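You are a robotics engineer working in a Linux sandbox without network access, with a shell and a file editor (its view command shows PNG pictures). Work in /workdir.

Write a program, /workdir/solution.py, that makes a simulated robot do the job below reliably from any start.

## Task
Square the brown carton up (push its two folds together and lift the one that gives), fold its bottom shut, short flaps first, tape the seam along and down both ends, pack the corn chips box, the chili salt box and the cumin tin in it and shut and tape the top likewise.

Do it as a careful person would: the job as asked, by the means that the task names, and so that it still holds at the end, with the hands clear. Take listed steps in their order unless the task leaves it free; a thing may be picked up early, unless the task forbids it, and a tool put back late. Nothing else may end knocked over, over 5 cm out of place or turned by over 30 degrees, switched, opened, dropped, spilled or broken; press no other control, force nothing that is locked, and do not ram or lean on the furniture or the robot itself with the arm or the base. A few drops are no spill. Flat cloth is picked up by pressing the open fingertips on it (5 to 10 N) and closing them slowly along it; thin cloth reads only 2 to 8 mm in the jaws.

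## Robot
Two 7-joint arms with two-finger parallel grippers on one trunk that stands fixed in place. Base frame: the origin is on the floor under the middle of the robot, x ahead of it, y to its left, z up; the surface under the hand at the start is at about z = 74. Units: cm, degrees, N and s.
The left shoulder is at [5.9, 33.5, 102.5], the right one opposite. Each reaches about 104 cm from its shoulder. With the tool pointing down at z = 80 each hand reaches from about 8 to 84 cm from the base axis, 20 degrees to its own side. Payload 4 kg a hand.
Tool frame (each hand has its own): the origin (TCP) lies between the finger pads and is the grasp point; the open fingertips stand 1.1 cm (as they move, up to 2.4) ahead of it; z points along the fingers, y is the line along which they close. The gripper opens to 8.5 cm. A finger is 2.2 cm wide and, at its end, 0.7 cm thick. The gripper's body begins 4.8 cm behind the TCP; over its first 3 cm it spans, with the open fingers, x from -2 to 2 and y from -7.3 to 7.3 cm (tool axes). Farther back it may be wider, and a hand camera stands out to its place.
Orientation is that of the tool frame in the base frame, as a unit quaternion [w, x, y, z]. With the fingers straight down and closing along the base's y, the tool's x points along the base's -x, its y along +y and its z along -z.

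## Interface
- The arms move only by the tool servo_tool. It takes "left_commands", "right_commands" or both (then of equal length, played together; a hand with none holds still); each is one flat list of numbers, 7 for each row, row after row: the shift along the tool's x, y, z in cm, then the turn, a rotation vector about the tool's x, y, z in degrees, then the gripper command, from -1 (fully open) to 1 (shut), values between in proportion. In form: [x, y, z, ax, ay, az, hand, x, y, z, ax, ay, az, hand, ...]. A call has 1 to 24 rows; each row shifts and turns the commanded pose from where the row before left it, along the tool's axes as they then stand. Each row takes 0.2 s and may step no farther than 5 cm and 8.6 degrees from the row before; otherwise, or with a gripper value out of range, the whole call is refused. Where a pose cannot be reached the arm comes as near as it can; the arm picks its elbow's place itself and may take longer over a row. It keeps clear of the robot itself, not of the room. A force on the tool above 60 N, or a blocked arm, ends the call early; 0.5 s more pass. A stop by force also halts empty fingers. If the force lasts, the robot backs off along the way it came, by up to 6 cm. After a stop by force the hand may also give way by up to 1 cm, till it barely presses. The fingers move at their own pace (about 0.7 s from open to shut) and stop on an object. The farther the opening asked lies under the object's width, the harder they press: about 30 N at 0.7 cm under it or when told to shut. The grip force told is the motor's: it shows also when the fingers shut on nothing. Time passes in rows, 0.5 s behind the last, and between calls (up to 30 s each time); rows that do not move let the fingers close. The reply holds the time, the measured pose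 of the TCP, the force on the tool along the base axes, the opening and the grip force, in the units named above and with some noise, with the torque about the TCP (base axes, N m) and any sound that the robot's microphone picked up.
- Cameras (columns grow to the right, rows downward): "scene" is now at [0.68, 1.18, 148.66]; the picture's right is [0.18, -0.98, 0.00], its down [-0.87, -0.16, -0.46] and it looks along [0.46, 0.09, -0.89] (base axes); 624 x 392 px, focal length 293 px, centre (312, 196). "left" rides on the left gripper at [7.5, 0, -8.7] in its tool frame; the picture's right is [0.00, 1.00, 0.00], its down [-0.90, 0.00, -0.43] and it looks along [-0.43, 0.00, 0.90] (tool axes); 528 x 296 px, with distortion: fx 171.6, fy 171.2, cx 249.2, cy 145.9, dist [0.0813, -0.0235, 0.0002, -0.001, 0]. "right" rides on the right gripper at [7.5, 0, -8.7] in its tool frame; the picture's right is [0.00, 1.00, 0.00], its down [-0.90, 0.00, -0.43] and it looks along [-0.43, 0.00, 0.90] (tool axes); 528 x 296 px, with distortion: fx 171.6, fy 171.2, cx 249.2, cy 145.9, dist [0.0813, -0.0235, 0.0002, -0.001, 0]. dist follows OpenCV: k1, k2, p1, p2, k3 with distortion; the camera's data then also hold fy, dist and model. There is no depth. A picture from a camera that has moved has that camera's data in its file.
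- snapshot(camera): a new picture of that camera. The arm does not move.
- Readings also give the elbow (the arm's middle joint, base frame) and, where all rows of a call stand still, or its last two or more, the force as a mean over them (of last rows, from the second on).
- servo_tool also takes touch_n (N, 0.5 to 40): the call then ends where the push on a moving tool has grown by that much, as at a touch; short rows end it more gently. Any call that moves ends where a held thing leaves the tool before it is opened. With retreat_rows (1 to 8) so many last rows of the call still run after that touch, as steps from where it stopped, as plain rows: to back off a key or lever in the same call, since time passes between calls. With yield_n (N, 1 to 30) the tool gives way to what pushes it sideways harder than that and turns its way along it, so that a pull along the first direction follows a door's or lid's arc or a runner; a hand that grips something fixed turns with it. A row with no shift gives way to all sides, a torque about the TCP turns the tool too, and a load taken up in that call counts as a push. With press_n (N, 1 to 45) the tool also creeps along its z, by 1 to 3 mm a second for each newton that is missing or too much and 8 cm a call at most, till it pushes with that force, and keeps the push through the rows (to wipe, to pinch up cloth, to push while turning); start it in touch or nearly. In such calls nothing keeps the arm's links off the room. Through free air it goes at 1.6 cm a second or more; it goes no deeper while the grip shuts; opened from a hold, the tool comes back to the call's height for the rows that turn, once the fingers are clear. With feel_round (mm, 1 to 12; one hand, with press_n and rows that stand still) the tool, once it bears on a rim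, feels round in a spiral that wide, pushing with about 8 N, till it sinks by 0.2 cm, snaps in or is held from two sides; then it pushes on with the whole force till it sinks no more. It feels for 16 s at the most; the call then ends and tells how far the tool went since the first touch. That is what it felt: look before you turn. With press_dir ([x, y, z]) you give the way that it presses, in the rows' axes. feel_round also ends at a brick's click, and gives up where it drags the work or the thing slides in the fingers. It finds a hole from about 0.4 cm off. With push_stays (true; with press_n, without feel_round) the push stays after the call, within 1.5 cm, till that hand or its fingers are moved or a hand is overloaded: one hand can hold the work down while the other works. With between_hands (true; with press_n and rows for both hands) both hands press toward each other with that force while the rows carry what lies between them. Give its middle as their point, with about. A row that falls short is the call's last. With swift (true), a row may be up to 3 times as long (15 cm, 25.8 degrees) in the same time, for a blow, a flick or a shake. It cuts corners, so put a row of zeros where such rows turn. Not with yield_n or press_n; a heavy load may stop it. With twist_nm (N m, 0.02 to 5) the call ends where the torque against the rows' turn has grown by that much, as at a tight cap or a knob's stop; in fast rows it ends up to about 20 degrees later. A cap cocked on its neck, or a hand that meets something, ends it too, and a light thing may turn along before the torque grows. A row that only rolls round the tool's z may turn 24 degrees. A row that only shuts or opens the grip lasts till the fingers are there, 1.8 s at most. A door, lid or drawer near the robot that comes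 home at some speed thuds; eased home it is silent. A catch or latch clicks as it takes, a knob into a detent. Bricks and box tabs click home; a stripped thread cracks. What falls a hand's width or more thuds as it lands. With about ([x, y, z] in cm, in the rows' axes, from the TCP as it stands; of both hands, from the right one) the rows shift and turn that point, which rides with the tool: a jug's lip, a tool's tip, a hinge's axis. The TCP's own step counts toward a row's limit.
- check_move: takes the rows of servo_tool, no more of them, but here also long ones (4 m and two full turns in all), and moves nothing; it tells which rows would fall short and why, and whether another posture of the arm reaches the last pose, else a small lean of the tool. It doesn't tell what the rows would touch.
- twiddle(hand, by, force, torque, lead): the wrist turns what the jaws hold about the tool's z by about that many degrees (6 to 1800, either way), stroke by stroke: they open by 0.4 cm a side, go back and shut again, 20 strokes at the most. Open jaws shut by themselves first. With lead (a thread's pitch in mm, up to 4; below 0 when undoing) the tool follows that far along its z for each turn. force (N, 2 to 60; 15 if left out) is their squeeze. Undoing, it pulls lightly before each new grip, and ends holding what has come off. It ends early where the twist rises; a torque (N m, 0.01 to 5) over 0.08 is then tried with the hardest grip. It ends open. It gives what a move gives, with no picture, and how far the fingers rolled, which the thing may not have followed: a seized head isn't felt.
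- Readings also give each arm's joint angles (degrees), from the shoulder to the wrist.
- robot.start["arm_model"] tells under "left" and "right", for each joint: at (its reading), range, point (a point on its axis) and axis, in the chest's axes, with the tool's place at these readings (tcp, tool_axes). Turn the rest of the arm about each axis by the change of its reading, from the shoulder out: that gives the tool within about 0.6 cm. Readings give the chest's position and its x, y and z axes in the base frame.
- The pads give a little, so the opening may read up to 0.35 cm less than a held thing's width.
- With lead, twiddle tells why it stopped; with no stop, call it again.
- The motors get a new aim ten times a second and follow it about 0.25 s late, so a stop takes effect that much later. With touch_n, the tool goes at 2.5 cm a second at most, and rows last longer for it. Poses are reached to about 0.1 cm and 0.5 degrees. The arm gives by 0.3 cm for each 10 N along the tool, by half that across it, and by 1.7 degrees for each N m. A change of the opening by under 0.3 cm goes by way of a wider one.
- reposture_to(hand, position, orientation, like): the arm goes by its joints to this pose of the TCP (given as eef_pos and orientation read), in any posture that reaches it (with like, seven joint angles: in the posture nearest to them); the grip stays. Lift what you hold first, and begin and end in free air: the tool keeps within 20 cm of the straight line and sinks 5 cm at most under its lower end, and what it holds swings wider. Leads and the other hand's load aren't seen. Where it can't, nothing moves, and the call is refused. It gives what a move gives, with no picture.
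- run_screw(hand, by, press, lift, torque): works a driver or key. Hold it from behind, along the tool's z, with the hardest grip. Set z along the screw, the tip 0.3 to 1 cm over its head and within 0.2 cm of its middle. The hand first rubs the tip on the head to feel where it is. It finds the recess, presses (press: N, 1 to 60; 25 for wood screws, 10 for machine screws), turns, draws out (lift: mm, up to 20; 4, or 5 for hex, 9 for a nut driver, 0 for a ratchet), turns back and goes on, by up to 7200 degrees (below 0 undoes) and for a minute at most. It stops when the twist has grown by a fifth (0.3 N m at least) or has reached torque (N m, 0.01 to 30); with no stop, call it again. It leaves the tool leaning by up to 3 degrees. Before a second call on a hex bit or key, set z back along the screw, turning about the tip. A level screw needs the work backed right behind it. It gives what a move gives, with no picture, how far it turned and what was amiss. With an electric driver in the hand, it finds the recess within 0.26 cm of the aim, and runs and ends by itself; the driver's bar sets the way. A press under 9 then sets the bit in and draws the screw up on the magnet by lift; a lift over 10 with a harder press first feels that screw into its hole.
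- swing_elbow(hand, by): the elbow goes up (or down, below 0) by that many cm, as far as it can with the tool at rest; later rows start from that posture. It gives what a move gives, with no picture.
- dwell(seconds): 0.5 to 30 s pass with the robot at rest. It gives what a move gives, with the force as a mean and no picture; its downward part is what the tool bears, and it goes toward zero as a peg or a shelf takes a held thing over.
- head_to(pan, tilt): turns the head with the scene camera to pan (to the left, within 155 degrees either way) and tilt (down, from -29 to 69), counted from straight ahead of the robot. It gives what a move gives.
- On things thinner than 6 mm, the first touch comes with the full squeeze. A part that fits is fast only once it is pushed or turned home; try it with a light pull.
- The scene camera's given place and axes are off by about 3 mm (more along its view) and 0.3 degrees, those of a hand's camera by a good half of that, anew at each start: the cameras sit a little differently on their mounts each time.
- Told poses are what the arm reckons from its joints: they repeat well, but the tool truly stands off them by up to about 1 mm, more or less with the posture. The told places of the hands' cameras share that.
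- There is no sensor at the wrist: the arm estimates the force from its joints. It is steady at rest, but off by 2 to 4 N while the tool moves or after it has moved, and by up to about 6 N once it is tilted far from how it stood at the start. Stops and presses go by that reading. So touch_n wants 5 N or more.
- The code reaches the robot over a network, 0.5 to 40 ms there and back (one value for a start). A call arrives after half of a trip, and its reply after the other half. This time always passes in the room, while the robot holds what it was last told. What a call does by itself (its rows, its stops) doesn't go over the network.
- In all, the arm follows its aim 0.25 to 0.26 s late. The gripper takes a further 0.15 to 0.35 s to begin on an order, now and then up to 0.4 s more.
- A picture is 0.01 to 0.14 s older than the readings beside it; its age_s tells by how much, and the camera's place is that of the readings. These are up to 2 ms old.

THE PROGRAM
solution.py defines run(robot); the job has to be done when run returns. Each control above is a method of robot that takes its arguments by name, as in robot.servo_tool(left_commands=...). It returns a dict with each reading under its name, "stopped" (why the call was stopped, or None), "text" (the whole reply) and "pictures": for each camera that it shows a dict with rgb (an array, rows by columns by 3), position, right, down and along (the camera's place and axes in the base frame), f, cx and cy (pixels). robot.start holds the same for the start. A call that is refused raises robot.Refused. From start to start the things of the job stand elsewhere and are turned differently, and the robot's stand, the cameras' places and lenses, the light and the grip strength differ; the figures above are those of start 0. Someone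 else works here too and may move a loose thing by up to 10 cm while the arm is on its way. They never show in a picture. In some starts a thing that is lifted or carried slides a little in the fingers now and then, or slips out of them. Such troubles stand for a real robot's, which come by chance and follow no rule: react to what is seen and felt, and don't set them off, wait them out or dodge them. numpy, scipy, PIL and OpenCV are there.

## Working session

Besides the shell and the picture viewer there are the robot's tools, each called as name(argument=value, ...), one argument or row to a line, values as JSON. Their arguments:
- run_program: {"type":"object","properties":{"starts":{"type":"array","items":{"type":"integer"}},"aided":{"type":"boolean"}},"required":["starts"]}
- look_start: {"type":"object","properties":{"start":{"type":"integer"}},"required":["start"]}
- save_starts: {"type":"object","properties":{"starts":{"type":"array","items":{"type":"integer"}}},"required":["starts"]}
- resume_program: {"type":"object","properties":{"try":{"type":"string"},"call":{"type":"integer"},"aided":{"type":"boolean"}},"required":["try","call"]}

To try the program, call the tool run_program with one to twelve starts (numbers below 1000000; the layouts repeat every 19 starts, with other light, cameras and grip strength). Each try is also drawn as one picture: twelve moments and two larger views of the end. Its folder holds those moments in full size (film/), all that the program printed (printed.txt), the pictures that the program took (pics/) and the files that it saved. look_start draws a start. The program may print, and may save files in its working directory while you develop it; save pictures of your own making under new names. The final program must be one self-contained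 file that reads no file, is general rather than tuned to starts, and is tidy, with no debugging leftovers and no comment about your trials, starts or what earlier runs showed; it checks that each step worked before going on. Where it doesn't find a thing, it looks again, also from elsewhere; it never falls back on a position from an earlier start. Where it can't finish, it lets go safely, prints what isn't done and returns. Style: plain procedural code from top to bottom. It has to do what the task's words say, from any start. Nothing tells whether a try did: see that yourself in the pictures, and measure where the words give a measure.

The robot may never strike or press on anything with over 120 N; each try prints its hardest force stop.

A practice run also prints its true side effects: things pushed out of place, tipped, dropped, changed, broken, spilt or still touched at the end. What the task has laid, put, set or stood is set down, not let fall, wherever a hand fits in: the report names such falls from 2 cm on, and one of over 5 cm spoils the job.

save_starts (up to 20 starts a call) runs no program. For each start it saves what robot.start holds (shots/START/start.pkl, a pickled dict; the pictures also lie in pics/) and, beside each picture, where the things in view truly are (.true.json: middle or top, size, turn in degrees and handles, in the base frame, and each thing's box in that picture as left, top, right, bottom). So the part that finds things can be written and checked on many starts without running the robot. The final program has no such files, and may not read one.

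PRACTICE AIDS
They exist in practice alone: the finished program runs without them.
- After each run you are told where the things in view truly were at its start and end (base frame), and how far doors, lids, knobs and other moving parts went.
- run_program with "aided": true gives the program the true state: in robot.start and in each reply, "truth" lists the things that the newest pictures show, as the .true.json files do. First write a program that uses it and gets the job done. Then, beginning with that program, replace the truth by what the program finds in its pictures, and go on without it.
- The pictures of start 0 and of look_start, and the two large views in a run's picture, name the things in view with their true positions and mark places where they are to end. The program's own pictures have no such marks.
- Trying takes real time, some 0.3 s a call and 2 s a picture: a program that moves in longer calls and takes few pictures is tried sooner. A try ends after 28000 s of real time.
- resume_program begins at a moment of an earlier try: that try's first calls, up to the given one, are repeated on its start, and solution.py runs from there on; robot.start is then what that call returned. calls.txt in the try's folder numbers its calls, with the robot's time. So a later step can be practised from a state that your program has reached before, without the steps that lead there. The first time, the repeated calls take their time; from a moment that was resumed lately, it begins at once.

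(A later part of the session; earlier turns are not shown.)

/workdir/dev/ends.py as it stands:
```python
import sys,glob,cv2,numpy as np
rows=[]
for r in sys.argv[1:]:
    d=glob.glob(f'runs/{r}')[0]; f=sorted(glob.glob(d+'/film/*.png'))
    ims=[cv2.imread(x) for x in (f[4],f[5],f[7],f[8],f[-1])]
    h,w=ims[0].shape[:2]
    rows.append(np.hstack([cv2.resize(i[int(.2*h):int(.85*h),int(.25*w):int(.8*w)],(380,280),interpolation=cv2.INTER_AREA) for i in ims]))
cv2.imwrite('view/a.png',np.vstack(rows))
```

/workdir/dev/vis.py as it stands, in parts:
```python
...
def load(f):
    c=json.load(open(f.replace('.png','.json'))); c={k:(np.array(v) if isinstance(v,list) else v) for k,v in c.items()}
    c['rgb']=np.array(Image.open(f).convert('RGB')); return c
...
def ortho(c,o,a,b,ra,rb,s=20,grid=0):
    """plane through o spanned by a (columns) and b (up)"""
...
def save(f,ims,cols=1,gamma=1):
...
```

View /workdir/view/a.png

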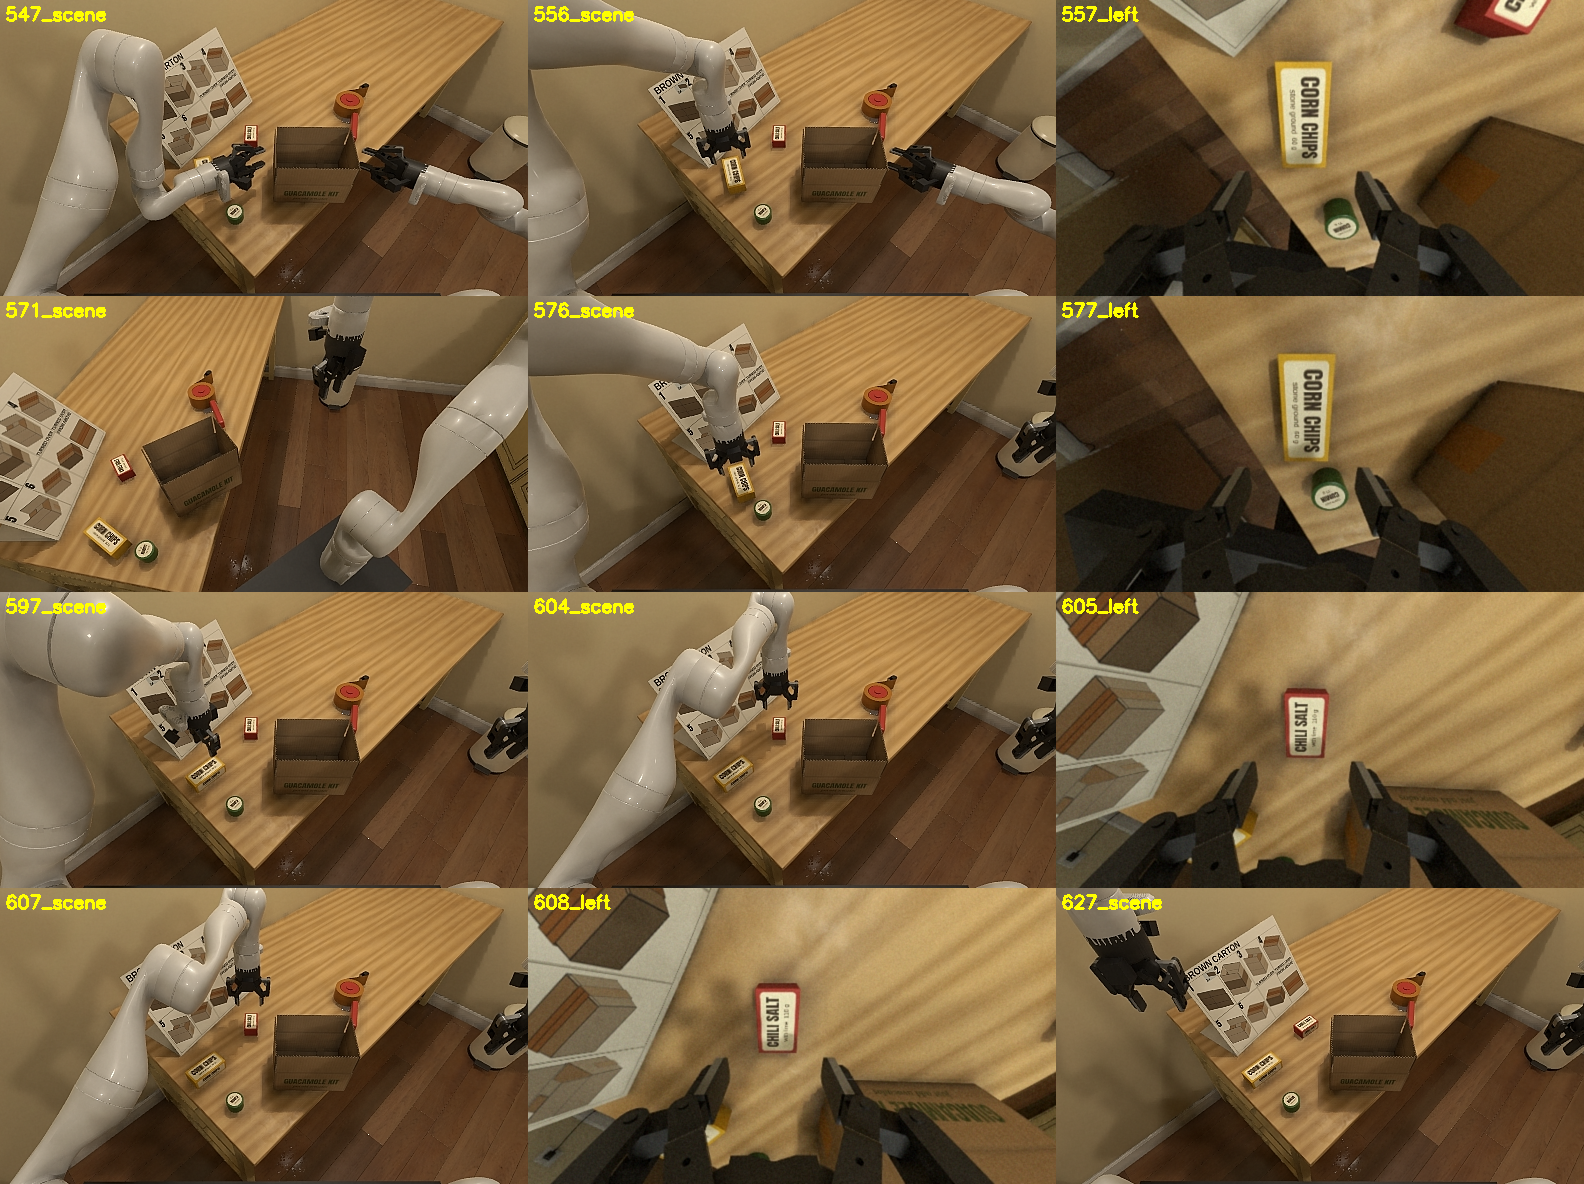

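run_program(
  starts=[106,108,110,112,115,117],
)

```text
start 106: the program ran to its end; ended at 1563 s after 848 calls; force stops 0; side effects: none; picture: runs/081_start106/film.png
truly, at the start (base frame, cm): brown carton middle [36.0, -11.1, 74.2], turned -64.0 degrees; corn chips box middle [37.9, 11.5, 76.0], turned -123.0 degrees; brown carton inside top [32.0, -13.1, 81.8], turned -64.0 degrees; chili salt box middle [56.2, 13.9, 75.8], turned -120.0 degrees; cumin tin middle [55.8, 22.9, 75.9], turned -86.0 degrees; brown carton back top flap middle [50.6, -20.6, 75.1], turned to 0.0 degrees (shut 90.0, open 0.0); brown carton back wall middle [42.6, -24.5, 75.1], turned to 178.0 degrees (shut 90.0, open 0.0); brown carton back bottom flap middle [34.7, -28.5, 75.1], turned to 0.0 degrees (shut 90.0, open 0.0); brown carton front top flap middle [43.9, -7.2, 74.2], turned to 0.0 degrees (shut 90.0, open 0.0); red tape gun middle [45.1, -44.3, 76.9], turned 8.0 degrees; brown carton left top flap middle [42.0, -4.2, 74.8], turned to 0.0 degrees (shut 90.0, open 0.0); carton leaflet middle [76.5, -17.3, 87.3], turned -90.0 degrees; brown carton left wall middle [34.4, -8.0, 74.8], turned to 2.0 degrees (shut 90.0, open 0.0); brown carton front bottom flap middle [28.0, -15.0, 74.2], turned to 0.0 degrees (shut 90.0, open 0.0); brown carton left bottom flap middle [26.8, -11.7, 74.8], turned to 0.0 degrees (shut 90.0, open 0.0)
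truly, at the end (base frame, cm): brown carton middle [44.8, -19.4, 79.2], turned -119.0 degrees; red tape gun middle [45.4, -44.3, 76.9], turned 20.0 degrees; brown carton right top flap middle [34.6, -22.2, 83.7], turned to 92.7 degrees (shut 90.0, open 0.0); brown carton right wall middle [32.7, -25.6, 79.2], turned to 89.8 degrees (shut 90.0, open 0.0); brown carton front top flap middle [41.5, -17.6, 84.3], turned to 90.5 degrees (shut 90.0, open 0.0); brown carton back top flap middle [34.7, -13.9, 84.3], turned to 90.5 degrees (shut 90.0, open 0.0)
truly, parts that move: brown carton back top flap turns from 90 (shut) to 0 (open) degrees: 0 at the start, -97.5 to 90.5 on the way, 90.5 at the end; brown carton back wall turns from 90 (shut) to 0 (open) degrees: 178 at the start, 47.1 to 178 on the way, 90.2 at the end; brown carton back bottom flap turns from 90 (shut) to 0 (open) degrees: 0 at the start, 0 to 90.6 on the way, 90 at the end; brown carton front top flap turns from 90 (shut) to 0 (open) degrees: 0 at the start, -97.9 to 90.5 on the way, 90.5 at the end; brown carton left top flap turns from 90 (shut) to 0 (open) degrees: 0 at the start, 0 to 151.6 on the way, 92.5 at the end; brown carton left wall turns from 90 (shut) to 0 (open) degrees: 2 at the start, 2 to 132.9 on the way, 89.8 at the end; brown carton front bottom flap turns from 90 (shut) to 0 (open) degrees: 0 at the start, 0 to 90.6 on the way, 90 at the end; brown carton left bottom flap turns from 90 (shut) to 0 (open) degrees: 0 at the start, 0 to 149.3 on the way, 89.7 at the end
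The carton is packed and taped shut.

start 108: the program ran to its end; ended at 1565 s after 852 calls; force stops 0; side effects: none; picture: runs/081_start108/film.png
truly, at the start (base frame, cm): brown carton middle [37.4, -8.9, 74.2], turned -93.0 degrees; corn chips box middle [29.9, 11.8, 76.0], turned 116.0 degrees; brown carton inside top [32.9, -8.7, 81.8], turned -93.0 degrees; chili salt box middle [45.6, 7.8, 75.8], turned -19.0 degrees; cumin tin middle [59.4, 8.4, 75.9], turned 48.0 degrees; brown carton back top flap middle [45.4, -24.4, 75.1], turned to 0.0 degrees (shut 90.0, open 0.0); brown carton back wall middle [36.5, -23.9, 75.1], turned to 178.0 degrees (shut 90.0, open 0.0); brown carton front top flap middle [46.2, -9.5, 74.2], turned to 0.0 degrees (shut 90.0, open 0.0); brown carton left top flap middle [46.0, -5.9, 74.8], turned to 0.0 degrees (shut 90.0, open 0.0); brown carton left wall middle [37.6, -5.4, 74.8], turned to 2.0 degrees (shut 90.0, open 0.0); brown carton back bottom flap middle [27.6, -23.4, 75.1], turned to 0.0 degrees (shut 90.0, open 0.0); carton leaflet middle [80.1, -8.4, 87.3], turned -83.0 degrees; brown carton front bottom flap middle [28.5, -8.4, 74.2], turned to 0.0 degrees (shut 90.0, open 0.0); brown carton left bottom flap middle [29.1, -4.9, 74.8], turned to 0.0 degrees (shut 90.0, open 0.0); red tape gun middle [54.5, -51.3, 76.9], turned -3.0 degrees
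truly, at the end (base frame, cm): brown carton middle [45.8, -19.9, 79.2], turned -130.0 degrees; red tape gun middle [55.4, -51.4, 76.9], turned -4.0 degrees; brown carton right top flap middle [35.2, -20.7, 83.7], turned to 92.5 degrees (shut 90.0, open 0.0); brown carton right wall middle [32.8, -23.6, 79.2], turned to 90.0 degrees (shut 90.0, open 0.0); brown carton front top flap middle [42.9, -17.5, 84.3], turned to 90.5 degrees (shut 90.0, open 0.0); brown carton back top flap middle [37.0, -12.5, 84.3], turned to 90.5 degrees (shut 90.0, open 0.0)
truly, parts that move: brown carton back top flap turns from 90 (shut) to 0 (open) degrees: 0 at the start, -98.9 to 90.5 on the way, 90.5 at the end; brown carton back wall turns from 90 (shut) to 0 (open) degrees: 178 at the start, 46.9 to 178 on the way, 90 at the end; brown carton front top flap turns from 90 (shut) to 0 (open) degrees: 0 at the start, -97 to 90.5 on the way, 90.5 at the end; brown carton left top flap turns from 90 (shut) to 0 (open) degrees: 0 at the start, 0 to 151.6 on the way, 92.4 at the end; brown carton left wall turns from 90 (shut) to 0 (open) degrees: 2 at the start, 2 to 133.1 on the way, 90 at the end; brown carton back bottom flap turns from 90 (shut) to 0 (open) degrees: 0 at the start, 0 to 90.5 on the way, 90 at the end; brown carton front bottom flap turns from 90 (shut) to 0 (open) degrees: 0 at the start, 0 to 90.5 on the way, 90 at the end; brown carton left bottom flap turns from 90 (shut) to 0 (open) degrees: 0 at the start, 0 to 151.5 on the way, 89.7 at the end
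pack the chili salt box: the chili salt box has slipped from the left hand
The carton is packed and taped shut.

start 110: the program ran to its end; ended at 1561 s after 849 calls; force stops 0; side effects: none; picture: runs/081_start110/film.png
truly, at the start (base frame, cm): brown carton middle [38.2, -12.9, 74.2], turned -83.0 degrees; corn chips box middle [41.2, 13.7, 76.0], turned 123.0 degrees; brown carton inside top [33.7, -13.4, 81.8], turned -83.0 degrees; chili salt box middle [38.7, 3.3, 75.8], turned -178.0 degrees; cumin tin middle [56.3, 13.4, 75.9], turned 152.0 degrees; brown carton back top flap middle [48.8, -26.7, 75.1], turned to 0.0 degrees (shut 90.0, open 0.0); red tape gun middle [46.2, -47.4, 76.9], turned 4.0 degrees; brown carton back wall middle [39.9, -27.8, 75.1], turned to 178.0 degrees (shut 90.0, open 0.0); brown carton front top flap middle [47.0, -11.8, 74.2], turned to 0.0 degrees (shut 90.0, open 0.0); brown carton back bottom flap middle [31.1, -28.8, 75.1], turned to 0.0 degrees (shut 90.0, open 0.0); brown carton left top flap middle [46.2, -8.4, 74.8], turned to 0.0 degrees (shut 90.0, open 0.0); carton leaflet middle [79.2, -11.5, 87.3], turned -85.0 degrees; brown carton left wall middle [37.8, -9.4, 74.8], turned to 2.0 degrees (shut 90.0, open 0.0); brown carton front bottom flap middle [29.4, -13.9, 74.2], turned to 0.0 degrees (shut 90.0, open 0.0); brown carton left bottom flap middle [29.3, -10.4, 74.8], turned to 0.0 degrees (shut 90.0, open 0.0)
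truly, at the end (base frame, cm): brown carton middle [45.8, -20.6, 79.2], turned -129.0 degrees; red tape gun middle [46.6, -47.4, 76.9], turned 15.0 degrees; brown carton right top flap middle [35.2, -21.6, 83.8], turned to 92.3 degrees (shut 90.0, open 0.0); brown carton right wall middle [32.8, -24.6, 79.2], turned to 89.9 degrees (shut 90.0, open 0.0); brown carton front top flap middle [42.8, -18.3, 84.3], turned to 90.4 degrees (shut 90.0, open 0.0); brown carton back top flap middle [36.8, -13.4, 84.3], turned to 90.5 degrees (shut 90.0, open 0.0)
truly, parts that move: brown carton back top flap turns from 90 (shut) to 0 (open) degrees: 0 at the start, -97.3 to 90.5 on the way, 90.5 at the end; brown carton back wall turns from 90 (shut) to 0 (open) degrees: 178 at the start, 47.4 to 178 on the way, 90.1 at the end; brown carton front top flap turns from 90 (shut) to 0 (open) degrees: 0 at the start, -99.1 to 90.5 on the way, 90.4 at the end; brown carton back bottom flap turns from 90 (shut) to 0 (open) degrees: 0 at the start, 0 to 90.5 on the way, 90 at the end; brown carton left top flap turns from 90 (shut) to 0 (open) degrees: 0 at the start, 0 to 151.7 on the way, 92.2 at the end; brown carton left wall turns from 90 (shut) to 0 (open) degrees: 2 at the start, 2 to 132.6 on the way, 89.9 at the end; brown carton front bottom flap turns from 90 (shut) to 0 (open) degrees: 0 at the start, 0 to 90.5 on the way, 90.1 at the end; brown carton left bottom flap turns from 90 (shut) to 0 (open) degrees: 0 at the start, 0 to 149.7 on the way, 89.7 at the end
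The carton is packed and taped shut.

start 112: the program ran to its end; ended at 476 s after 239 calls; force stops 0; side effects: none; picture: runs/081_start112/film.png
truly, at the start (base frame, cm): brown carton middle [35.5, -10.8, 74.2], turned -85.0 degrees; corn chips box middle [32.0, 12.5, 76.0], turned -97.0 degrees; brown carton inside top [31.1, -11.2, 81.8], turned -85.0 degrees; chili salt box middle [44.0, 12.9, 75.8], turned -136.0 degrees; cumin tin middle [53.3, 7.6, 75.9], turned 12.0 degrees; brown carton back top flap middle [45.6, -25.0, 75.1], turned to 0.0 degrees (shut 90.0, open 0.0); brown carton back wall middle [36.7, -25.7, 75.1], turned to 178.0 degrees (shut 90.0, open 0.0); brown carton front top flap middle [44.4, -10.1, 74.2], turned to 0.0 degrees (shut 90.0, open 0.0); brown carton left top flap middle [43.7, -6.6, 74.8], turned to 0.0 degrees (shut 90.0, open 0.0); carton leaflet middle [77.5, -18.3, 87.3], turned -83.0 degrees; brown carton left wall middle [35.3, -7.3, 74.8], turned to 2.0 degrees (shut 90.0, open 0.0); brown carton back bottom flap middle [27.9, -26.5, 75.1], turned to 0.0 degrees (shut 90.0, open 0.0); brown carton front bottom flap middle [26.7, -11.5, 74.2], turned to 0.0 degrees (shut 90.0, open 0.0); brown carton left bottom flap middle [26.8, -8.0, 74.8], turned to 0.0 degrees (shut 90.0, open 0.0); red tape gun middle [56.9, -50.1, 76.9], turned -4.0 degrees
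truly, at the end (base frame, cm): brown carton middle [34.3, -9.5, 86.6], turned -131.0 degrees; corn chips box middle [32.0, 12.5, 76.0], turned -97.0 degrees; brown carton inside top [40.1, -14.6, 91.1], turned -131.0 degrees; chili salt box middle [44.0, 12.9, 75.8], turned -136.0 degrees; cumin tin middle [53.3, 7.6, 75.9], turned 12.0 degrees; brown carton back bottom flap middle [43.3, -17.9, 94.0], turned to 53.3 degrees (shut 90.0, open 0.0); brown carton right bottom flap middle [35.1, -20.3, 91.1], turned to 92.7 degrees (shut 90.0, open 0.0); brown carton right wall middle [32.6, -23.1, 86.6], turned to 88.6 degrees (shut 90.0, open 0.0); brown carton back wall middle [45.6, -19.9, 86.6], turned to 91.4 degrees (shut 90.0, open 0.0); brown carton front bottom flap middle [36.6, -11.5, 94.0], turned to 53.3 degrees (shut 90.0, open 0.0); brown carton right top flap middle [32.5, -23.1, 78.2], turned to 0.0 degrees (shut 90.0, open 0.0); brown carton left bottom flap middle [44.8, -9.1, 91.2], turned to 91.9 degrees (shut 90.0, open 0.0); brown carton back top flap middle [45.6, -19.9, 77.8], turned to 0.7 degrees (shut 90.0, open 0.0)
truly, parts that move: brown carton back top flap turns from 90 (shut) to 0 (open) degrees: 0 at the start, 0 to 1 on the way, 0.7 at the end; brown carton back wall turns from 90 (shut) to 0 (open) degrees: 178 at the start, 47.2 to 178 on the way, 91.4 at the end; brown carton front top flap turns from 90 (shut) to 0 (open) degrees: 0 at the start, 0 to 1.2 on the way, 1.2 at the end; brown carton left top flap turns from 90 (shut) to 0 (open) degrees: 0 at the start, 0 to 0 on the way, -0 at the end; brown carton left wall turns from 90 (shut) to 0 (open) degrees: 2 at the start, 2 to 132.8 on the way, 89 at the end; brown carton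 back bottom flap turns from 90 (shut) to 0 (open) degrees: 0 at the start, 0 to 90.5 on the way, 53.3 at the end; brown carton front bottom flap turns from 90 (shut) to 0 (open) degrees: 0 at the start, 0 to 90.4 on the way, 53.3 at the end; brown carton left bottom flap turns from 90 (shut) to 0 (open) degrees: 0 at the start, 0 to 151.5 on the way, 91.9 at the end
tape the bottom: the tape gun has slipped from the right hand
tape the bottom: the arms cannot work on the tape gun where it is
tape the bottom: the arms cannot work on the tape gun where it is
tape the bottom: the arms cannot work on the tape gun where it is
put the tape gun back: the arms cannot work on the tape gun where it is
put the tape gun back: the arms cannot work on the tape gun where it is
put the tape gun back: the arms cannot work on the tape gun where it is
put the tape gun back: the arms cannot work on the tape gun where it is
Not done: tape the bottom; turn the top up; spread the flaps; pack the corn chips box; pack the chili salt box; pack the cumin tin; fold the short top flaps; fold the long top flaps; tape the top; put the tape gun back

start 115: the program ran to its end; ended at 1539 s after 818 calls; force stops 0; side effects: none; picture: runs/081_start115/film.png
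truly, at the start (base frame, cm): brown carton middle [44.2, -17.1, 74.2], turned -86.0 degrees; corn chips box middle [45.7, 9.2, 76.0], turned 28.0 degrees; brown carton inside top [39.8, -17.4, 81.8], turned -86.0 degrees; chili salt box middle [61.3, 1.7, 75.8], turned -126.0 degrees; cumin tin middle [48.7, -0.8, 75.9], turned 165.0 degrees; red tape gun middle [54.8, -52.2, 76.9], turned 25.0 degrees; brown carton back top flap middle [54.1, -31.5, 75.1], turned to 0.0 degrees (shut 90.0, open 0.0); brown carton back wall middle [45.2, -32.0, 75.1], turned to 178.0 degrees (shut 90.0, open 0.0); brown carton back bottom flap middle [36.3, -32.6, 75.1], turned to 0.0 degrees (shut 90.0, open 0.0); brown carton front top flap middle [53.1, -16.5, 74.2], turned to 0.0 degrees (shut 90.0, open 0.0); brown carton left top flap middle [52.5, -13.0, 74.8], turned to 0.0 degrees (shut 90.0, open 0.0); brown carton left wall middle [44.0, -13.6, 74.8], turned to 2.0 degrees (shut 90.0, open 0.0); brown carton front bottom flap middle [35.4, -17.6, 74.2], turned to 0.0 degrees (shut 90.0, open 0.0); brown carton left bottom flap middle [35.5, -14.1, 74.8], turned to 0.0 degrees (shut 90.0, open 0.0)
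truly, at the end (base frame, cm): brown carton middle [47.6, -19.5, 79.2], turned -127.0 degrees; red tape gun middle [54.8, -51.9, 76.9], turned 24.0 degrees; brown carton right top flap middle [37.3, -20.6, 83.8], turned to 91.8 degrees (shut 90.0, open 0.0); brown carton right wall middle [34.9, -23.6, 79.2], turned to 91.9 degrees (shut 90.0, open 0.0); brown carton front top flap middle [44.6, -17.2, 84.3], turned to 90.4 degrees (shut 90.0, open 0.0); brown carton back top flap middle [38.7, -12.1, 84.3], turned to 90.4 degrees (shut 90.0, open 0.0)
truly, parts that move: brown carton back top flap turns from 90 (shut) to 0 (open) degrees: 0 at the start, -97.4 to 90.4 on the way, 90.4 at the end; brown carton back wall turns from 90 (shut) to 0 (open) degrees: 178 at the start, 46.7 to 178 on the way, 88.1 at the end; brown carton back bottom flap turns from 90 (shut) to 0 (open) degrees: 0 at the start, 0 to 90.4 on the way, 90 at the end; brown carton front top flap turns from 90 (shut) to 0 (open) degrees: 0 at the start, -97.9 to 90.4 on the way, 90.4 at the end; brown carton left top flap turns from 90 (shut) to 0 (open) degrees: 0 at the start, 0 to 151.5 on the way, 91.9 at the end; brown carton left wall turns from 90 (shut) to 0 (open) degrees: 2 at the start, 2 to 133.3 on the way, 91.9 at the end; brown carton front bottom flap turns from 90 (shut) to 0 (open) degrees: 0 at the start, 0 to 90.5 on the way, 90 at the end; brown carton left bottom flap turns from 90 (shut) to 0 (open) degrees: 0 at the start, 0 to 152 on the way, 89.7 at the end
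The carton is packed and taped shut.

start 117: the program ran to its end; ended at 1548 s after 816 calls; force stops 0; side effects: none; picture: runs/081_start117/film.png
truly, at the start (base frame, cm): brown carton middle [38.7, -11.9, 74.2], turned -56.0 degrees; corn chips box middle [39.2, 12.8, 76.0], turned -67.0 degrees; brown carton inside top [35.0, -14.4, 81.8], turned -56.0 degrees; chili salt box middle [50.8, 8.5, 75.8], turned -131.0 degrees; cumin tin middle [66.4, 4.1, 75.9], turned -164.0 degrees; brown carton back wall middle [47.0, -24.4, 75.1], turned to 178.0 degrees (shut 90.0, open 0.0); brown carton back bottom flap middle [39.6, -29.3, 75.1], turned to 0.0 degrees (shut 90.0, open 0.0); brown carton back top flap middle [54.4, -19.5, 75.1], turned to 0.0 degrees (shut 90.0, open 0.0); brown carton front bottom flap middle [31.3, -16.8, 74.2], turned to 0.0 degrees (shut 90.0, open 0.0); brown carton front top flap middle [46.1, -7.0, 74.2], turned to 0.0 degrees (shut 90.0, open 0.0); brown carton left wall middle [36.7, -9.0, 74.8], turned to 2.0 degrees (shut 90.0, open 0.0); brown carton left bottom flap middle [29.7, -13.7, 74.8], turned to 0.0 degrees (shut 90.0, open 0.0); brown carton left top flap middle [43.8, -4.3, 74.8], turned to 0.0 degrees (shut 90.0, open 0.0); red tape gun middle [46.9, -51.8, 76.9], turned -11.0 degrees
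truly, at the end (base frame, cm): brown carton middle [47.4, -16.0, 79.2], turned -119.0 degrees; red tape gun middle [47.2, -52.0, 76.9], turned 1.0 degrees; brown carton right top flap middle [37.1, -18.6, 83.8], turned to 92.4 degrees (shut 90.0, open 0.0); brown carton right wall middle [35.2, -21.9, 79.2], turned to 90.2 degrees (shut 90.0, open 0.0); brown carton front top flap middle [44.1, -14.1, 84.3], turned to 90.5 degrees (shut 90.0, open 0.0)
truly, parts that move: brown carton back wall turns from 90 (shut) to 0 (open) degrees: 178 at the start, 46.7 to 178 on the way, 89.8 at the end; brown carton back bottom flap turns from 90 (shut) to 0 (open) degrees: 0 at the start, 0 to 90.5 on the way, 90 at the end; brown carton back top flap turns from 90 (shut) to 0 (open) degrees: 0 at the start, -98.2 to 90.5 on the way, 90.5 at the end; brown carton front bottom flap turns from 90 (shut) to 0 (open) degrees: 0 at the start, 0 to 90.5 on the way, 90 at the end; brown carton front top flap turns from 90 (shut) to 0 (open) degrees: 0 at the start, -97.9 to 90.5 on the way, 90.5 at the end; brown carton left wall turns from 90 (shut) to 0 (open) degrees: 2 at the start, 2 to 133.3 on the way, 90.2 at the end; brown carton left bottom flap turns from 90 (shut) to 0 (open) degrees: 0 at the start, 0 to 152.9 on the way, 89.7 at the end; brown carton left top flap turns from 90 (shut) to 0 (open) degrees: 0 at the start, 0 to 151.5 on the way, 92.5 at the end
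pack the corn chips box: the corn chips box has slipped from the left hand
The carton is packed and taped shut.
```

```bash
cd /workdir; cp solution.py sol_080.py.txt; python3 dev/ends.py 081_start106 081_start108 081_start110 081_start115 081_start117
```

```text
(no output)
```

View /workdir/view/a.png

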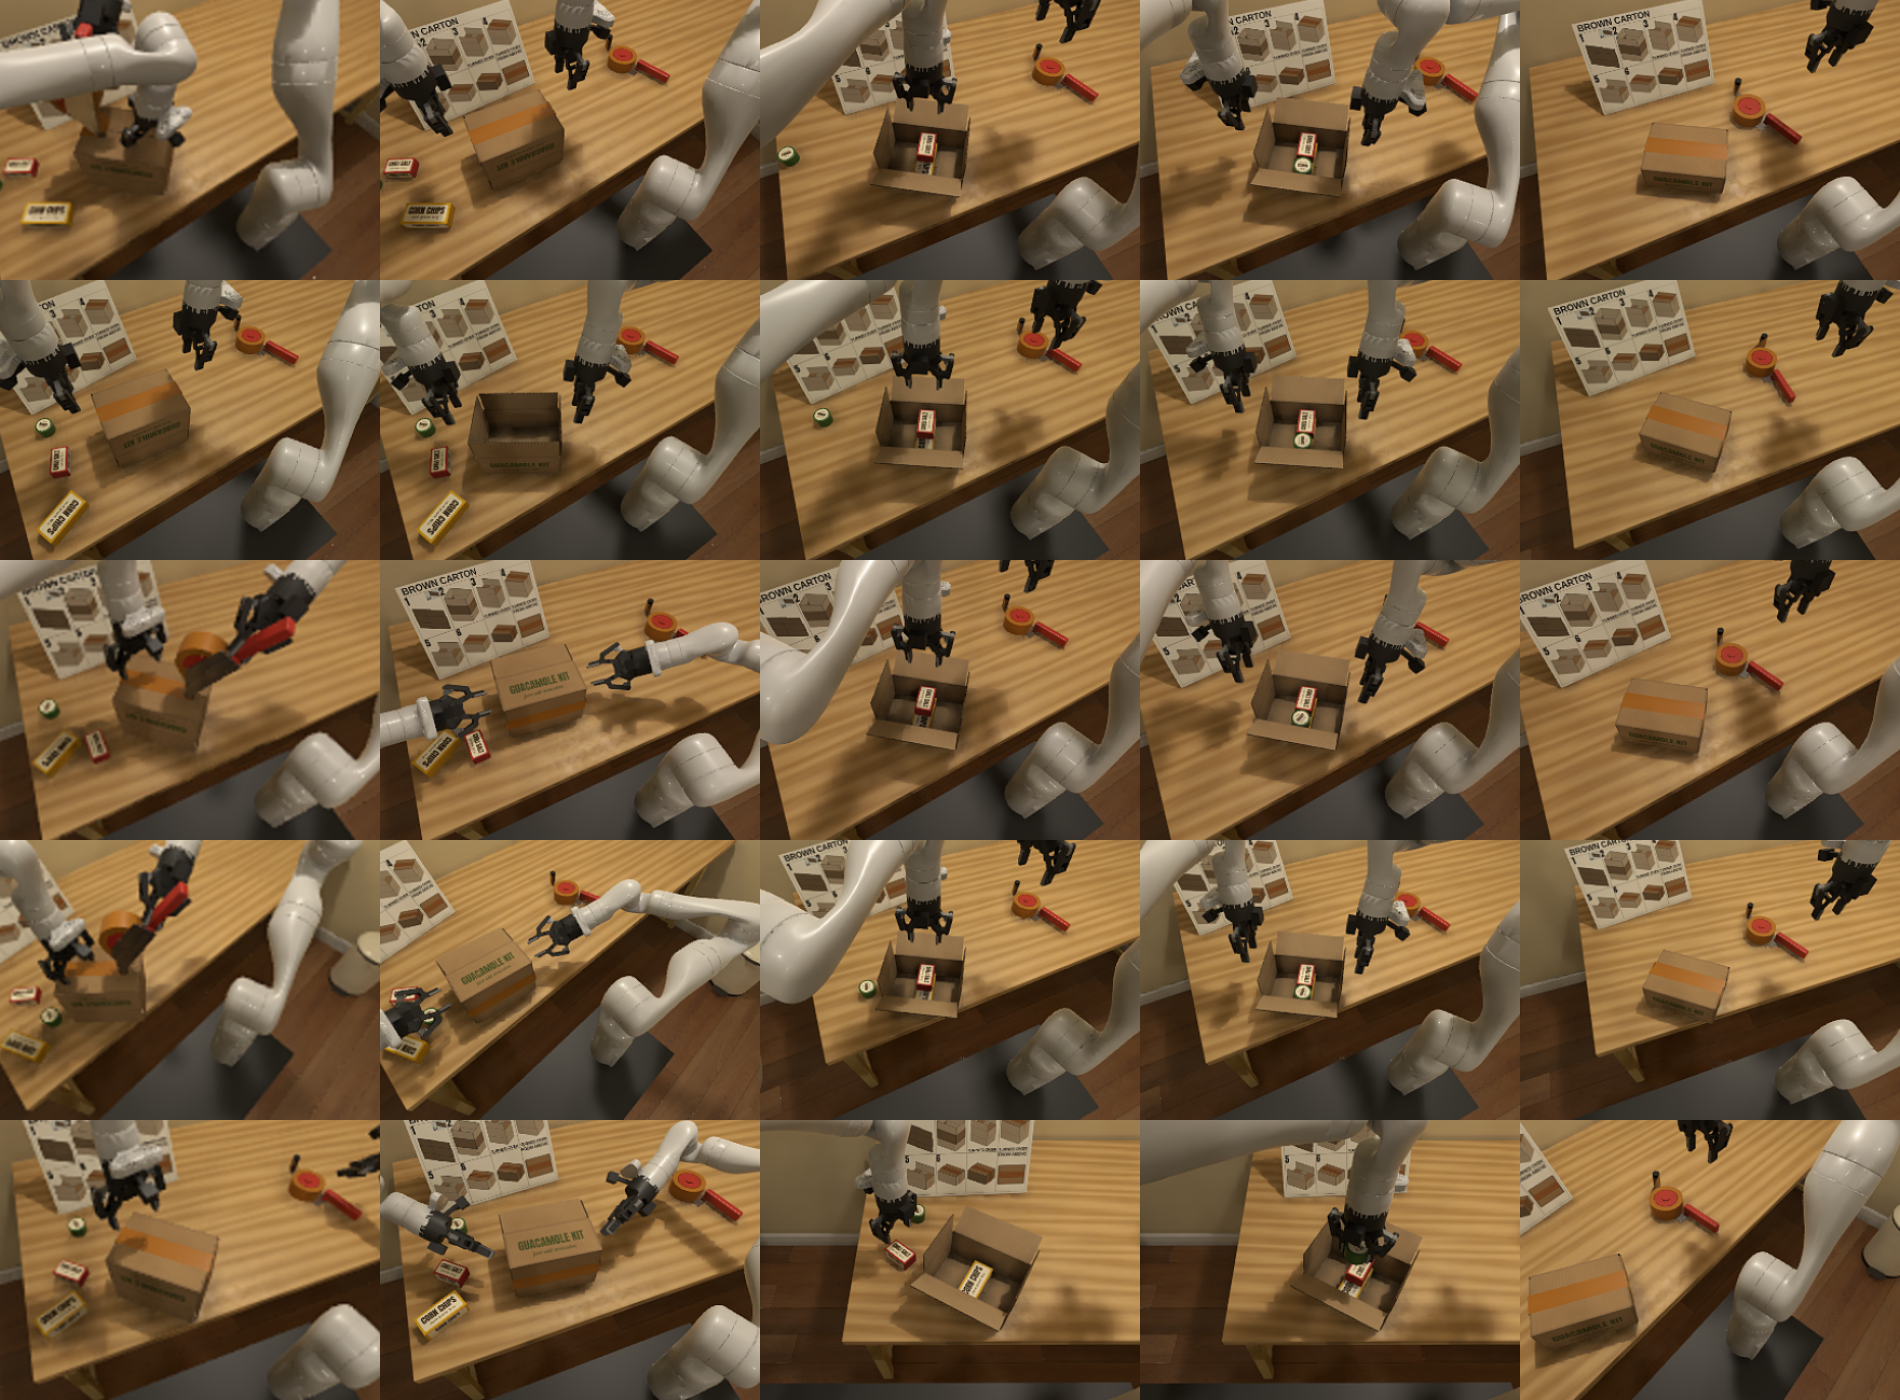

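View /workdir/runs/081_start112/film.png

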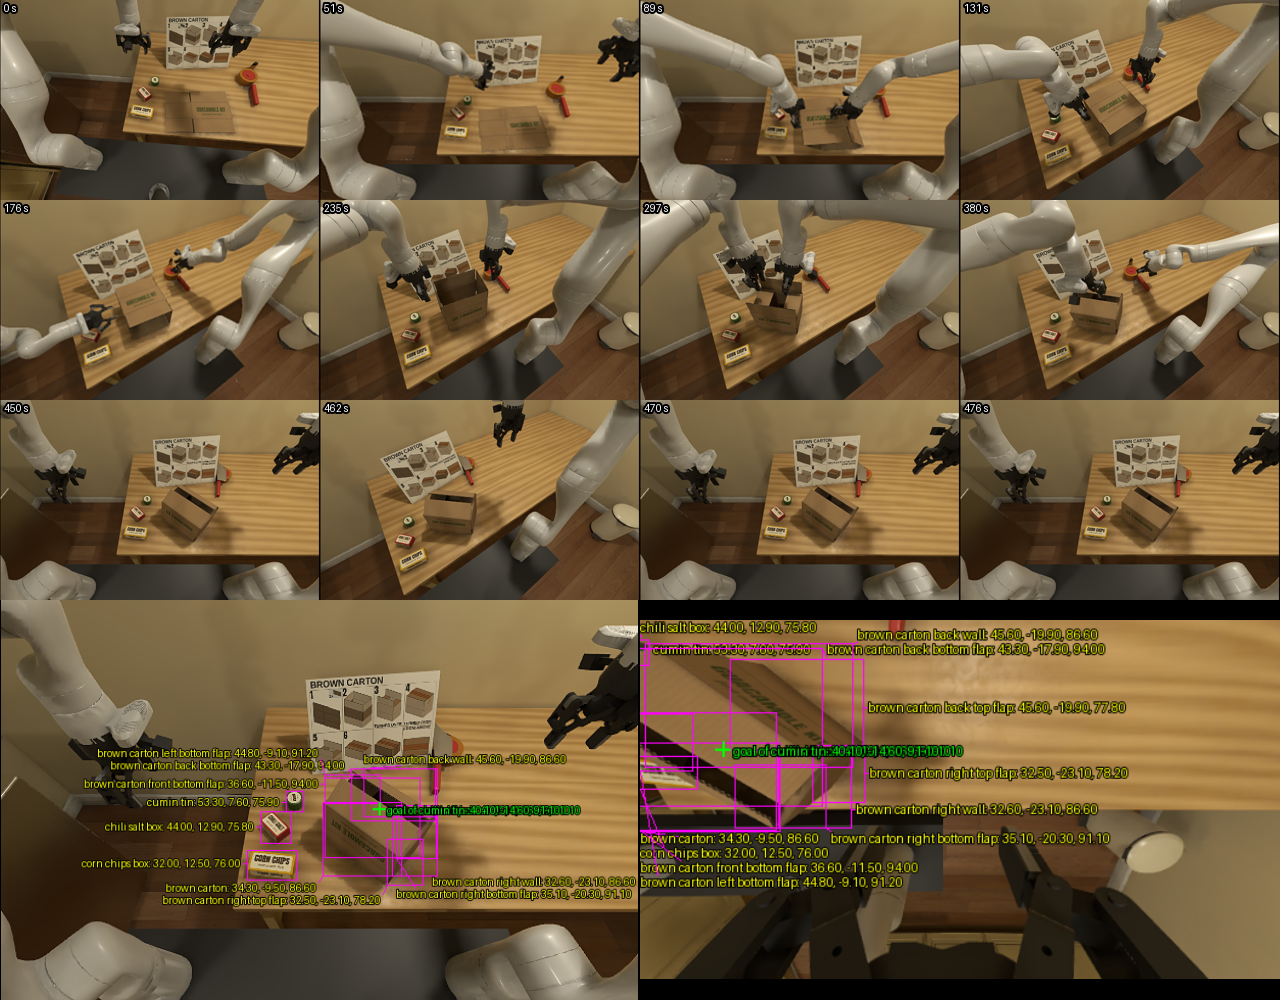

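```bash
cd /workdir; cat dev/lg.py; cat dev/vis.py | head -40; awk '$1>180 && $1<215' runs/081_start112/calls.txt | awk '{printf "%s %s %s | ", $1,$2,substr($4,1,5)}'; ls runs/081_start112/pics | grep png | sort -n | tail -42 | tr '\n' ' '; grep -l "gun has slipped" runs/*/printed.txt; grep -l "cannot work on the tape gun" runs/*/printed.txt
```

```text
# offline replay of logged sightings
import sys,pickle,glob,os,time; sys.path.insert(0,'dev')
from vis import load,save
for f in ['src/p1_core.py','src/p2_moves.py','src/p3_seeing.py','src/p3z_finding.py','src/p4_places.py','src/p5_steps.py']: exec(open(f).read())
np.set_printoptions(precision=2, suppress=True, linewidth=200)
def log(run):
    global LOG,FILES,CACHE
    LOG=pickle.load(open(f'runs/{run}/log.pkl','rb')); CACHE={}
    FILES=sorted((f for f in glob.glob(f'runs/{run}/pics/*.png') if '/000_' not in f),key=lambda f:int(os.path.basename(f).split('_')[0]))
    k=len(FILES)-len(LOG['views'])
    if k>0 and all(f.endswith(v['cam']+'.png') for f,v in zip(FILES[k:],LOG['views'])): FILES=FILES[k:]
    return LOG
def getview(i):
    if i not in CACHE:
        if len(CACHE)>6: CACHE.pop(next(iter(CACHE)))
        r=LOG['views'][i]; keep=S.last,S.goal,S.load; assert FILES[i].endswith(r['cam']+'.png')
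        S.last={h+'_joint angles':r['q'][h] for h in HANDS}; S.goal=r['goal']; S.load=r['load']
        p=load(FILES[i]); p['position']=p['position']+moved(turn(Z,r['pan']),r['error']); v=view_of(r['cam'],p); v.cam=r['cam']; v.id=i; v.pan=r['pan']; v.error=r['error']
        K=np.array([[p['f'],0,p['cx']],[0,p.get('fy',p['f']),p['cy']],[0,0,1]]); v.rgb=cv2.undistort(p['rgb'],K,np.array(p.get('dist',np.zeros(5)),float))
        S.last,S.goal,S.load=keep; CACHE[i]=v
    return CACHE[i]
def enter(k):
    c=LOG['calls'][k]; vars(S).update(pickle.loads(pickle.dumps(c['state']))); return c,[getview(i) for i in c['ids']]
def draw(view,model,pose,sc=1):
    im=cv2.resize(view.rgb,None,fx=sc,fy=sc,interpolation=cv2.INTER_CUBIC); m=cv2.resize((view.depth<20).astype(np.uint8),None,fx=4*sc,fy=4*sc,interpolation=0)[:im.shape[0],:im.shape[1]]>0
    im[m]=im[m]*.7+np.array([0,0,60])
    if model is None: return im
    s=in_sight(model,pose,view.eye); P=moved(pose,s[:,:3]); q=np.c_[P,np.ones(len(P))]@view.matrix.T
    for (u,v,w),x in zip(q,s):
        if w>3 and 0<u/w<view.rgb.shape[1]-4 and 0<v/w<view.rgb.shape[0]-4 and view.depth[int(v/w/4+.5),int(u/w/4+.5)]>w:
            cv2.circle(im,(int((u/w+.5)*sc-.5),int((v/w+.5)*sc-.5)),1 if sc>1 else 0,(0,255,255) if x[6]==0 else (255,0,255) if x[7]<0 else (255,255,255),-1)
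    return im
def show(ks,cols=3,sc=1):
    ims=[]
    for k in ks:
        c,V=enter(k); r=c['r']; V=unblocked(V,c['name'])
        for v in V:
            im=draw(v,model_for(c['name'],r.form if r else c['guesses'][0][0]),r.pose if r else c['guesses'][0][1],sc); im=cv2.resize(im,(528*sc,296*sc),interpolation=cv2.INTER_AREA) if v.cam=='scene' else im
            cv2.putText(im,f"c{k} {c['name']} {v.cam}",(3,12),0,.45,(0,255,255)); ims.append(im)
    save('view/a.png',ims,cols)
def per_view(k):
    c,V=enter(k); r=c['r']; V=unblocked(V,c['name']); m=model_for(c['name'],r.form); out=[]
    for v in V:
        s,n=match(m,[v],r.pose[None],0.1); out.append(f"{v.cam[0]} q{s[0]/(n[0]+1):.2f} s{n[0]:.0f} d{(v.matrix@r.pose)[2,3]:.0f}")
    return ' | '.join(out)
if __name__=='__main__' and sys.argv[0].endswith('lg.py'):
    log(sys.argv[1]); show([int(k) for k in sys.argv[2].split(',')],sc=int(sys.argv[3]) if len(sys.argv)>3 else 1,cols=3 if len(sys.argv)<4 else 2)
def restore(n): S.liked={}; S.crease=0.85; vars(S).update(pickle.loads(pickle.dumps(LOG['states'][n])))
fr=lambda f: 'NONE' if f is None else f'({f[0,3]:.1f},{f[1,3]:.1f},{yaw_of(f):.0f})'
def where(): print({n[:5]:fr(f) for n,f in S.where.items()})
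_s=open('dev/off.py').read(); exec(_s[_s.index('def why'):_s.index('NAMES=')])
import numpy as np, json, cv2
from PIL import Image
def load(f):
    c=json.load(open(f.replace('.png','.json'))); c={k:(np.array(v) if isinstance(v,list) else v) for k,v in c.items()}
    c['rgb']=np.array(Image.open(f).convert('RGB')); return c
def project(c,P):
    d=np.asarray(P,float)-c['position']; z=d@c['along']; x=d@c['right']/z; y=d@c['down']/z
    if 'dist' in c:
        k1,k2,p1,p2,k3=c['dist']; r=x*x+y*y; s=1+k1*r+k2*r*r+k3*r**3
        x,y=x*s+2*p1*x*y+p2*(r+2*x*x), y*s+p1*(r+2*y*y)+2*p2*x*y
        x=np.where(r>4.0,99,x)
    x=np.where(z>0,x,99)
    return np.stack([c['cx']+c['f']*x,c['cy']+c.get('fy',c['f'])*y],-1)
def ray(c,uv):
    K=np.array([[c['f'],0,c['cx']],[0,c.get('fy',c['f']),c['cy']],[0,0,1.]])
    x,y=cv2.undistortPointsIter(np.array([[uv]],float),K,c.get('dist',np.zeros(5)),None,None,(3,50,1e-9))[0,0]
    d=c['along']+x*c['right']+y*c['down']; return d/np.linalg.norm(d)
def ortho(c,o,a,b,ra,rb,s=20,grid=0):
    """plane through o spanned by a (columns) and b (up)"""
    A=np.arange(ra[0],ra[1],1/s); B=np.arange(rb[1],rb[0],-1/s)
    P=np.asarray(o)+A[None,:,None]*np.asarray(a)+B[:,None,None]*np.asarray(b)
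    uv=project(c,P).astype(np.float32)
    im=cv2.remap(c['rgb'],uv[...,0],uv[...,1],cv2.INTER_CUBIC)
    if grid:
        ov=im.copy()
        for x in range(int(np.ceil(ra[0])),int(ra[1])+1):
            if x%grid==0:
                cv2.line(ov,(int((x-ra[0])*s),0),(int((x-ra[0])*s),im.shape[0]),(0,255,255),1); cv2.putText(im,str(x),(int((x-ra[0])*s)+2,12),0,.4,(0,255,255))
        for y in range(int(np.ceil(rb[0])),int(rb[1])+1):
            if y%grid==0:
                cv2.line(ov,(0,int((rb[1]-y)*s)),(im.shape[1],int((rb[1]-y)*s)),(0,255,255),1); cv2.putText(im,str(y),(2,int((rb[1]-y)*s)-2),0,.4,(0,255,255))
        im=cv2.addWeighted(im,.8,ov,.2,0)
    return im
def save(f,ims,cols=1,gamma=1):
    h=max(i.shape[0] for i in ims); w=max(i.shape[1] for i in ims)
    W=np.zeros((h*((len(ims)+cols-1)//cols),w*min(cols,len(ims)),3),np.uint8)
    for j,i in enumerate(ims):
        if i.ndim==2: i=np.dstack([i]*3)
        W[h*(j//cols):h*(j//cols)+i.shape[0],w*(j%cols):w*(j%cols)+i.shape[1]]=i
    if gamma!=1: W=(255*(W/255.)**gamma).astype(np.uint8)
181 380.4 servo | 182 380.5 snaps | 183 380.7 snaps | 184 386.4 servo | 185 388.9 servo | 186 392.6 servo | 187 392.6 snaps | 188 395.4 repos | 189 396.5 repos | 190 397.8 repos | 191 399.3 servo | 192 401.8 repos | 193 404.9 repos | 194 406.4 dwell | 195 409.5 servo | 196 411.9 repos | 197 414.3 repos | 198 416.5 repos | 199 418.9 repos | 200 421.3 repos | 201 423.6 repos | 202 426.1 repos | 203 428.7 repos | 204 428.7 snaps | 205 428.9 snaps | 206 430.2 head_ | 207 430.2 snaps | 208 431.9 head_ | 209 431.9 snaps | 210 447.0 snaps | 211 447.2 snaps | 212 448.8 head_ | 213 448.8 snaps | 214 450.4 head_ | 133_scene.png 134_left.png 135_right.png 140_scene.png 141_left.png 142_right.png 160_scene.png 161_left.png 162_right.png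 180_scene.png 181_left.png 182_right.png 200_scene.png 201_left.png 202_right.png 209_scene.png 210_right.png 214_right.png 233_left.png 234_right.png 236_scene.png 238_scene.png 239_left.png 240_right.png 242_scene.png 244_scene.png 245_left.png 246_right.png 248_scene.png 250_scene.png 251_left.png 252_right.png 254_scene.png 256_scene.png 257_left.png 258_right.png 260_scene.png 262_scene.png 263_left.png 264_right.png 266_scene.png 268_scene.png runs/062_start3/printed.txt
runs/066_start50/printed.txt
runs/067_start48/printed.txt
runs/071_start54/printed.txt
runs/071_start55/printed.txt
runs/078_start72/printed.txt
runs/079_start90/printed.txt
runs/081_start112/printed.txt
runs/050_start3/printed.txt
runs/067_start48/printed.txt
runs/081_start112/printed.txt
```

```bash
cd /workdir; python3 - <<'E'
import sys; sys.path.insert(0,'dev')
from vis import *
import glob,os
d='runs/081_start112/pics/'
ims=[]
for n in ('236_scene','238_scene'):
    c=load(d+n+'.png'); ims.append(ortho(c,(0,0,77),(0,-1,0),(1,0,0),(10,60),(45,95),12,5))
f=sorted(glob.glob('runs/067_start48/pics/*scene.png'),key=lambda f:int(os.path.basename(f).split('_')[0]))
for n in f[-2:]:
    c=load(n); ims.append(c['rgb'])
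save('view/a.png',ims,2)
E
cat runs/067_start48/printed.txt | cut -c1-250 | head -30; for r in 062_start3 066_start50 071_start54 071_start55 078_start72 079_start90; do echo == $r; grep -B3 "gun has slipped" runs/$r/printed.txt | cut -c1-200; done
```

```text
ftt#0 stcu#12 <at 62.5,-6.1,-56 for 63.1,-2.9,-87>    FAIL #35 feel < make_room < square_up
square the carton up: the left hand does not meet what it should
<drag lean 0> <at 62.9,-1.4,-79 for 62.7,-1.2,-81> ttbu#103 <57,-21,-102> ftsbf#149 <aside chili> <48,-9,-145> [100] [92] ftlbf#239 [56] [56] ttb#274    see tape gun c29 #286  q0.52 s395 err [-0.1  0.3] -3
   STOP #301 reposture_to stopped (right hand): the held thing left the tool; the commanded pose is now the measured one
   THUD #301
   FAIL #302 check_loads < reposture < travel < take_up < approach < tape
tape the bottom: the tape gun has slipped from the right hand
   see chili salt box c34 #318  q0.38 s90 err [-0.   0.2] 3
<gun>    FAIL #318 approach < take_gun < move_gun < fetch_gun < tape
tape the bottom: the arms cannot work on the tape gun where it is
<gun>    FAIL #324 approach < take_gun < move_gun < fetch_gun < tape
tape the bottom: the arms cannot work on the tape gun where it is
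<gun>    FAIL #330 approach < take_gun < move_gun < fetch_gun < tape
tape the bottom: the arms cannot work on the tape gun where it is
lth#330 pttgb#330 <gun>    FAIL #330 approach < take_gun < move_gun < return_gun
put the tape gun back: the arms cannot work on the tape gun where it is
<gun>    FAIL #336 approach < take_gun < move_gun < return_gun
put the tape gun back: the arms cannot work on the tape gun where it is
<gun>    FAIL #342 approach < take_gun < move_gun < return_gun
put the tape gun back: the arms cannot work on the tape gun where it is
<gun>    FAIL #348 approach < take_gun < move_gun < return_gun
put the tape gun back: the arms cannot work on the tape gun where it is
cth#348 t 719 127
Not done: tape the bottom; turn the top up; spread the flaps; pack the corn chips box; pack the chili salt box; pack the cumin tin; fold the short top flaps; fold the long top flaps; tape the top; put the tape gun back
== 062_start3
[stuck -10.5 nudge 0.0] tttu#315 stf#417 [-56] [-60] ptccb#472    see carton c34 #490 top q0.25 s256 err [-0.1 -0.1] -0
ptcsb#508 ptct#537 ftstf#570 [92] [92] ftltf#623 [48] [56] ttt#662    STOP #682 reposture_to stopped (right hand): the held thing left the tool; the commanded pose is now the measured one
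   FAIL #683 check_loads < reposture < travel < take_up < approach < tape
tape the top: the tape gun has slipped from the right hand
== 066_start50
ftt#0 stcu#13 ttbu#38 <42,-18,-96> ftsbf#92 <40,-15,-130> [92] [92] ftlbf#145 [56] [72] ttb#181 [stuck -10.8 nudge 0.0] tttu#288 <42,-18,-96> stf#387 <38,-15,-130> [-56] [-56] ptccb#441 ptcsb#483 ptct
put the tape gun back: the tape gun has slipped from the right hand
== 071_start54
ftt#0    see carton c2 #11 flat q0.24 s419 err [0. 0.] -0
stcu#11 ttbu#70 <42,-18,-96> ftsbf#115 <42,-15,-130> [96] [92] ftlbf#168 [56] [56] ttb#206 [stuck -11.2 nudge 0.0] tttu#317    FAIL #320 check_loads < reposture < travel < take_up < lay_gun < put_gun_
turn the top up: the tape gun has slipped from the right hand
== 071_start55
ftt#0 stcu#10 ttbu#73 ftsbf#103 <40,-15,-130> [96] [96] ftlbf#158 [56] [56] ttb#194 [stuck -11.8 nudge 0.0] tttu#303    FAIL #307 check_loads < reposture < travel < take_up < lay_gun < put_gun_aside <
turn the top up: the tape gun has slipped from the right hand
== 078_start72
ftt#0 stcu#11 <gun>    STOP #23 servo_tool stopped in row 9 (right hand): the held thing left the tool; the commanded pose is now the measured one
   FAIL #24 check_loads < play < go < pick_up < take_gun < move_gun < make_room < square_up
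square the carton up: the tape gun has slipped from the right hand
<gun>    grip #42 [ 0.  -0.2  1.7] [ 0.  -3.3 -0.7]
ttbu#120 ftsbf#150 <40,-18,-130> [100] [92] ftlbf#206 [56] [72] ttb#242 [stuck -10.5 nudge 0.0] tttu#355 <42,-18,-96> stf#460 <38,-21,-130> [-56] [-56] ptccb#520 ptcsb#554 ptct#586 ftstf#620 <40,-15,-
   FAIL #838 check_loads < play < go < descend < set_down < lay_gun < return_gun
put the tape gun back: the tape gun has slipped from the right hand
== 079_start90
ftt#0 stcu#10 ttbu#38 <42,-18,-96> ftsbf#92 <40,-15,-130> [96] [96] ftlbf#144 [56] [56] ttb#179 [stuck -11.0 nudge 0.0] tttu#293    STOP #298 servo_tool stopped in row 13 (right hand): the held thing 
   FAIL #299 check_loads < play < go < descend < set_down < lay_gun < put_gun_aside < turn_up
turn the top up: the tape gun has slipped from the right hand
```

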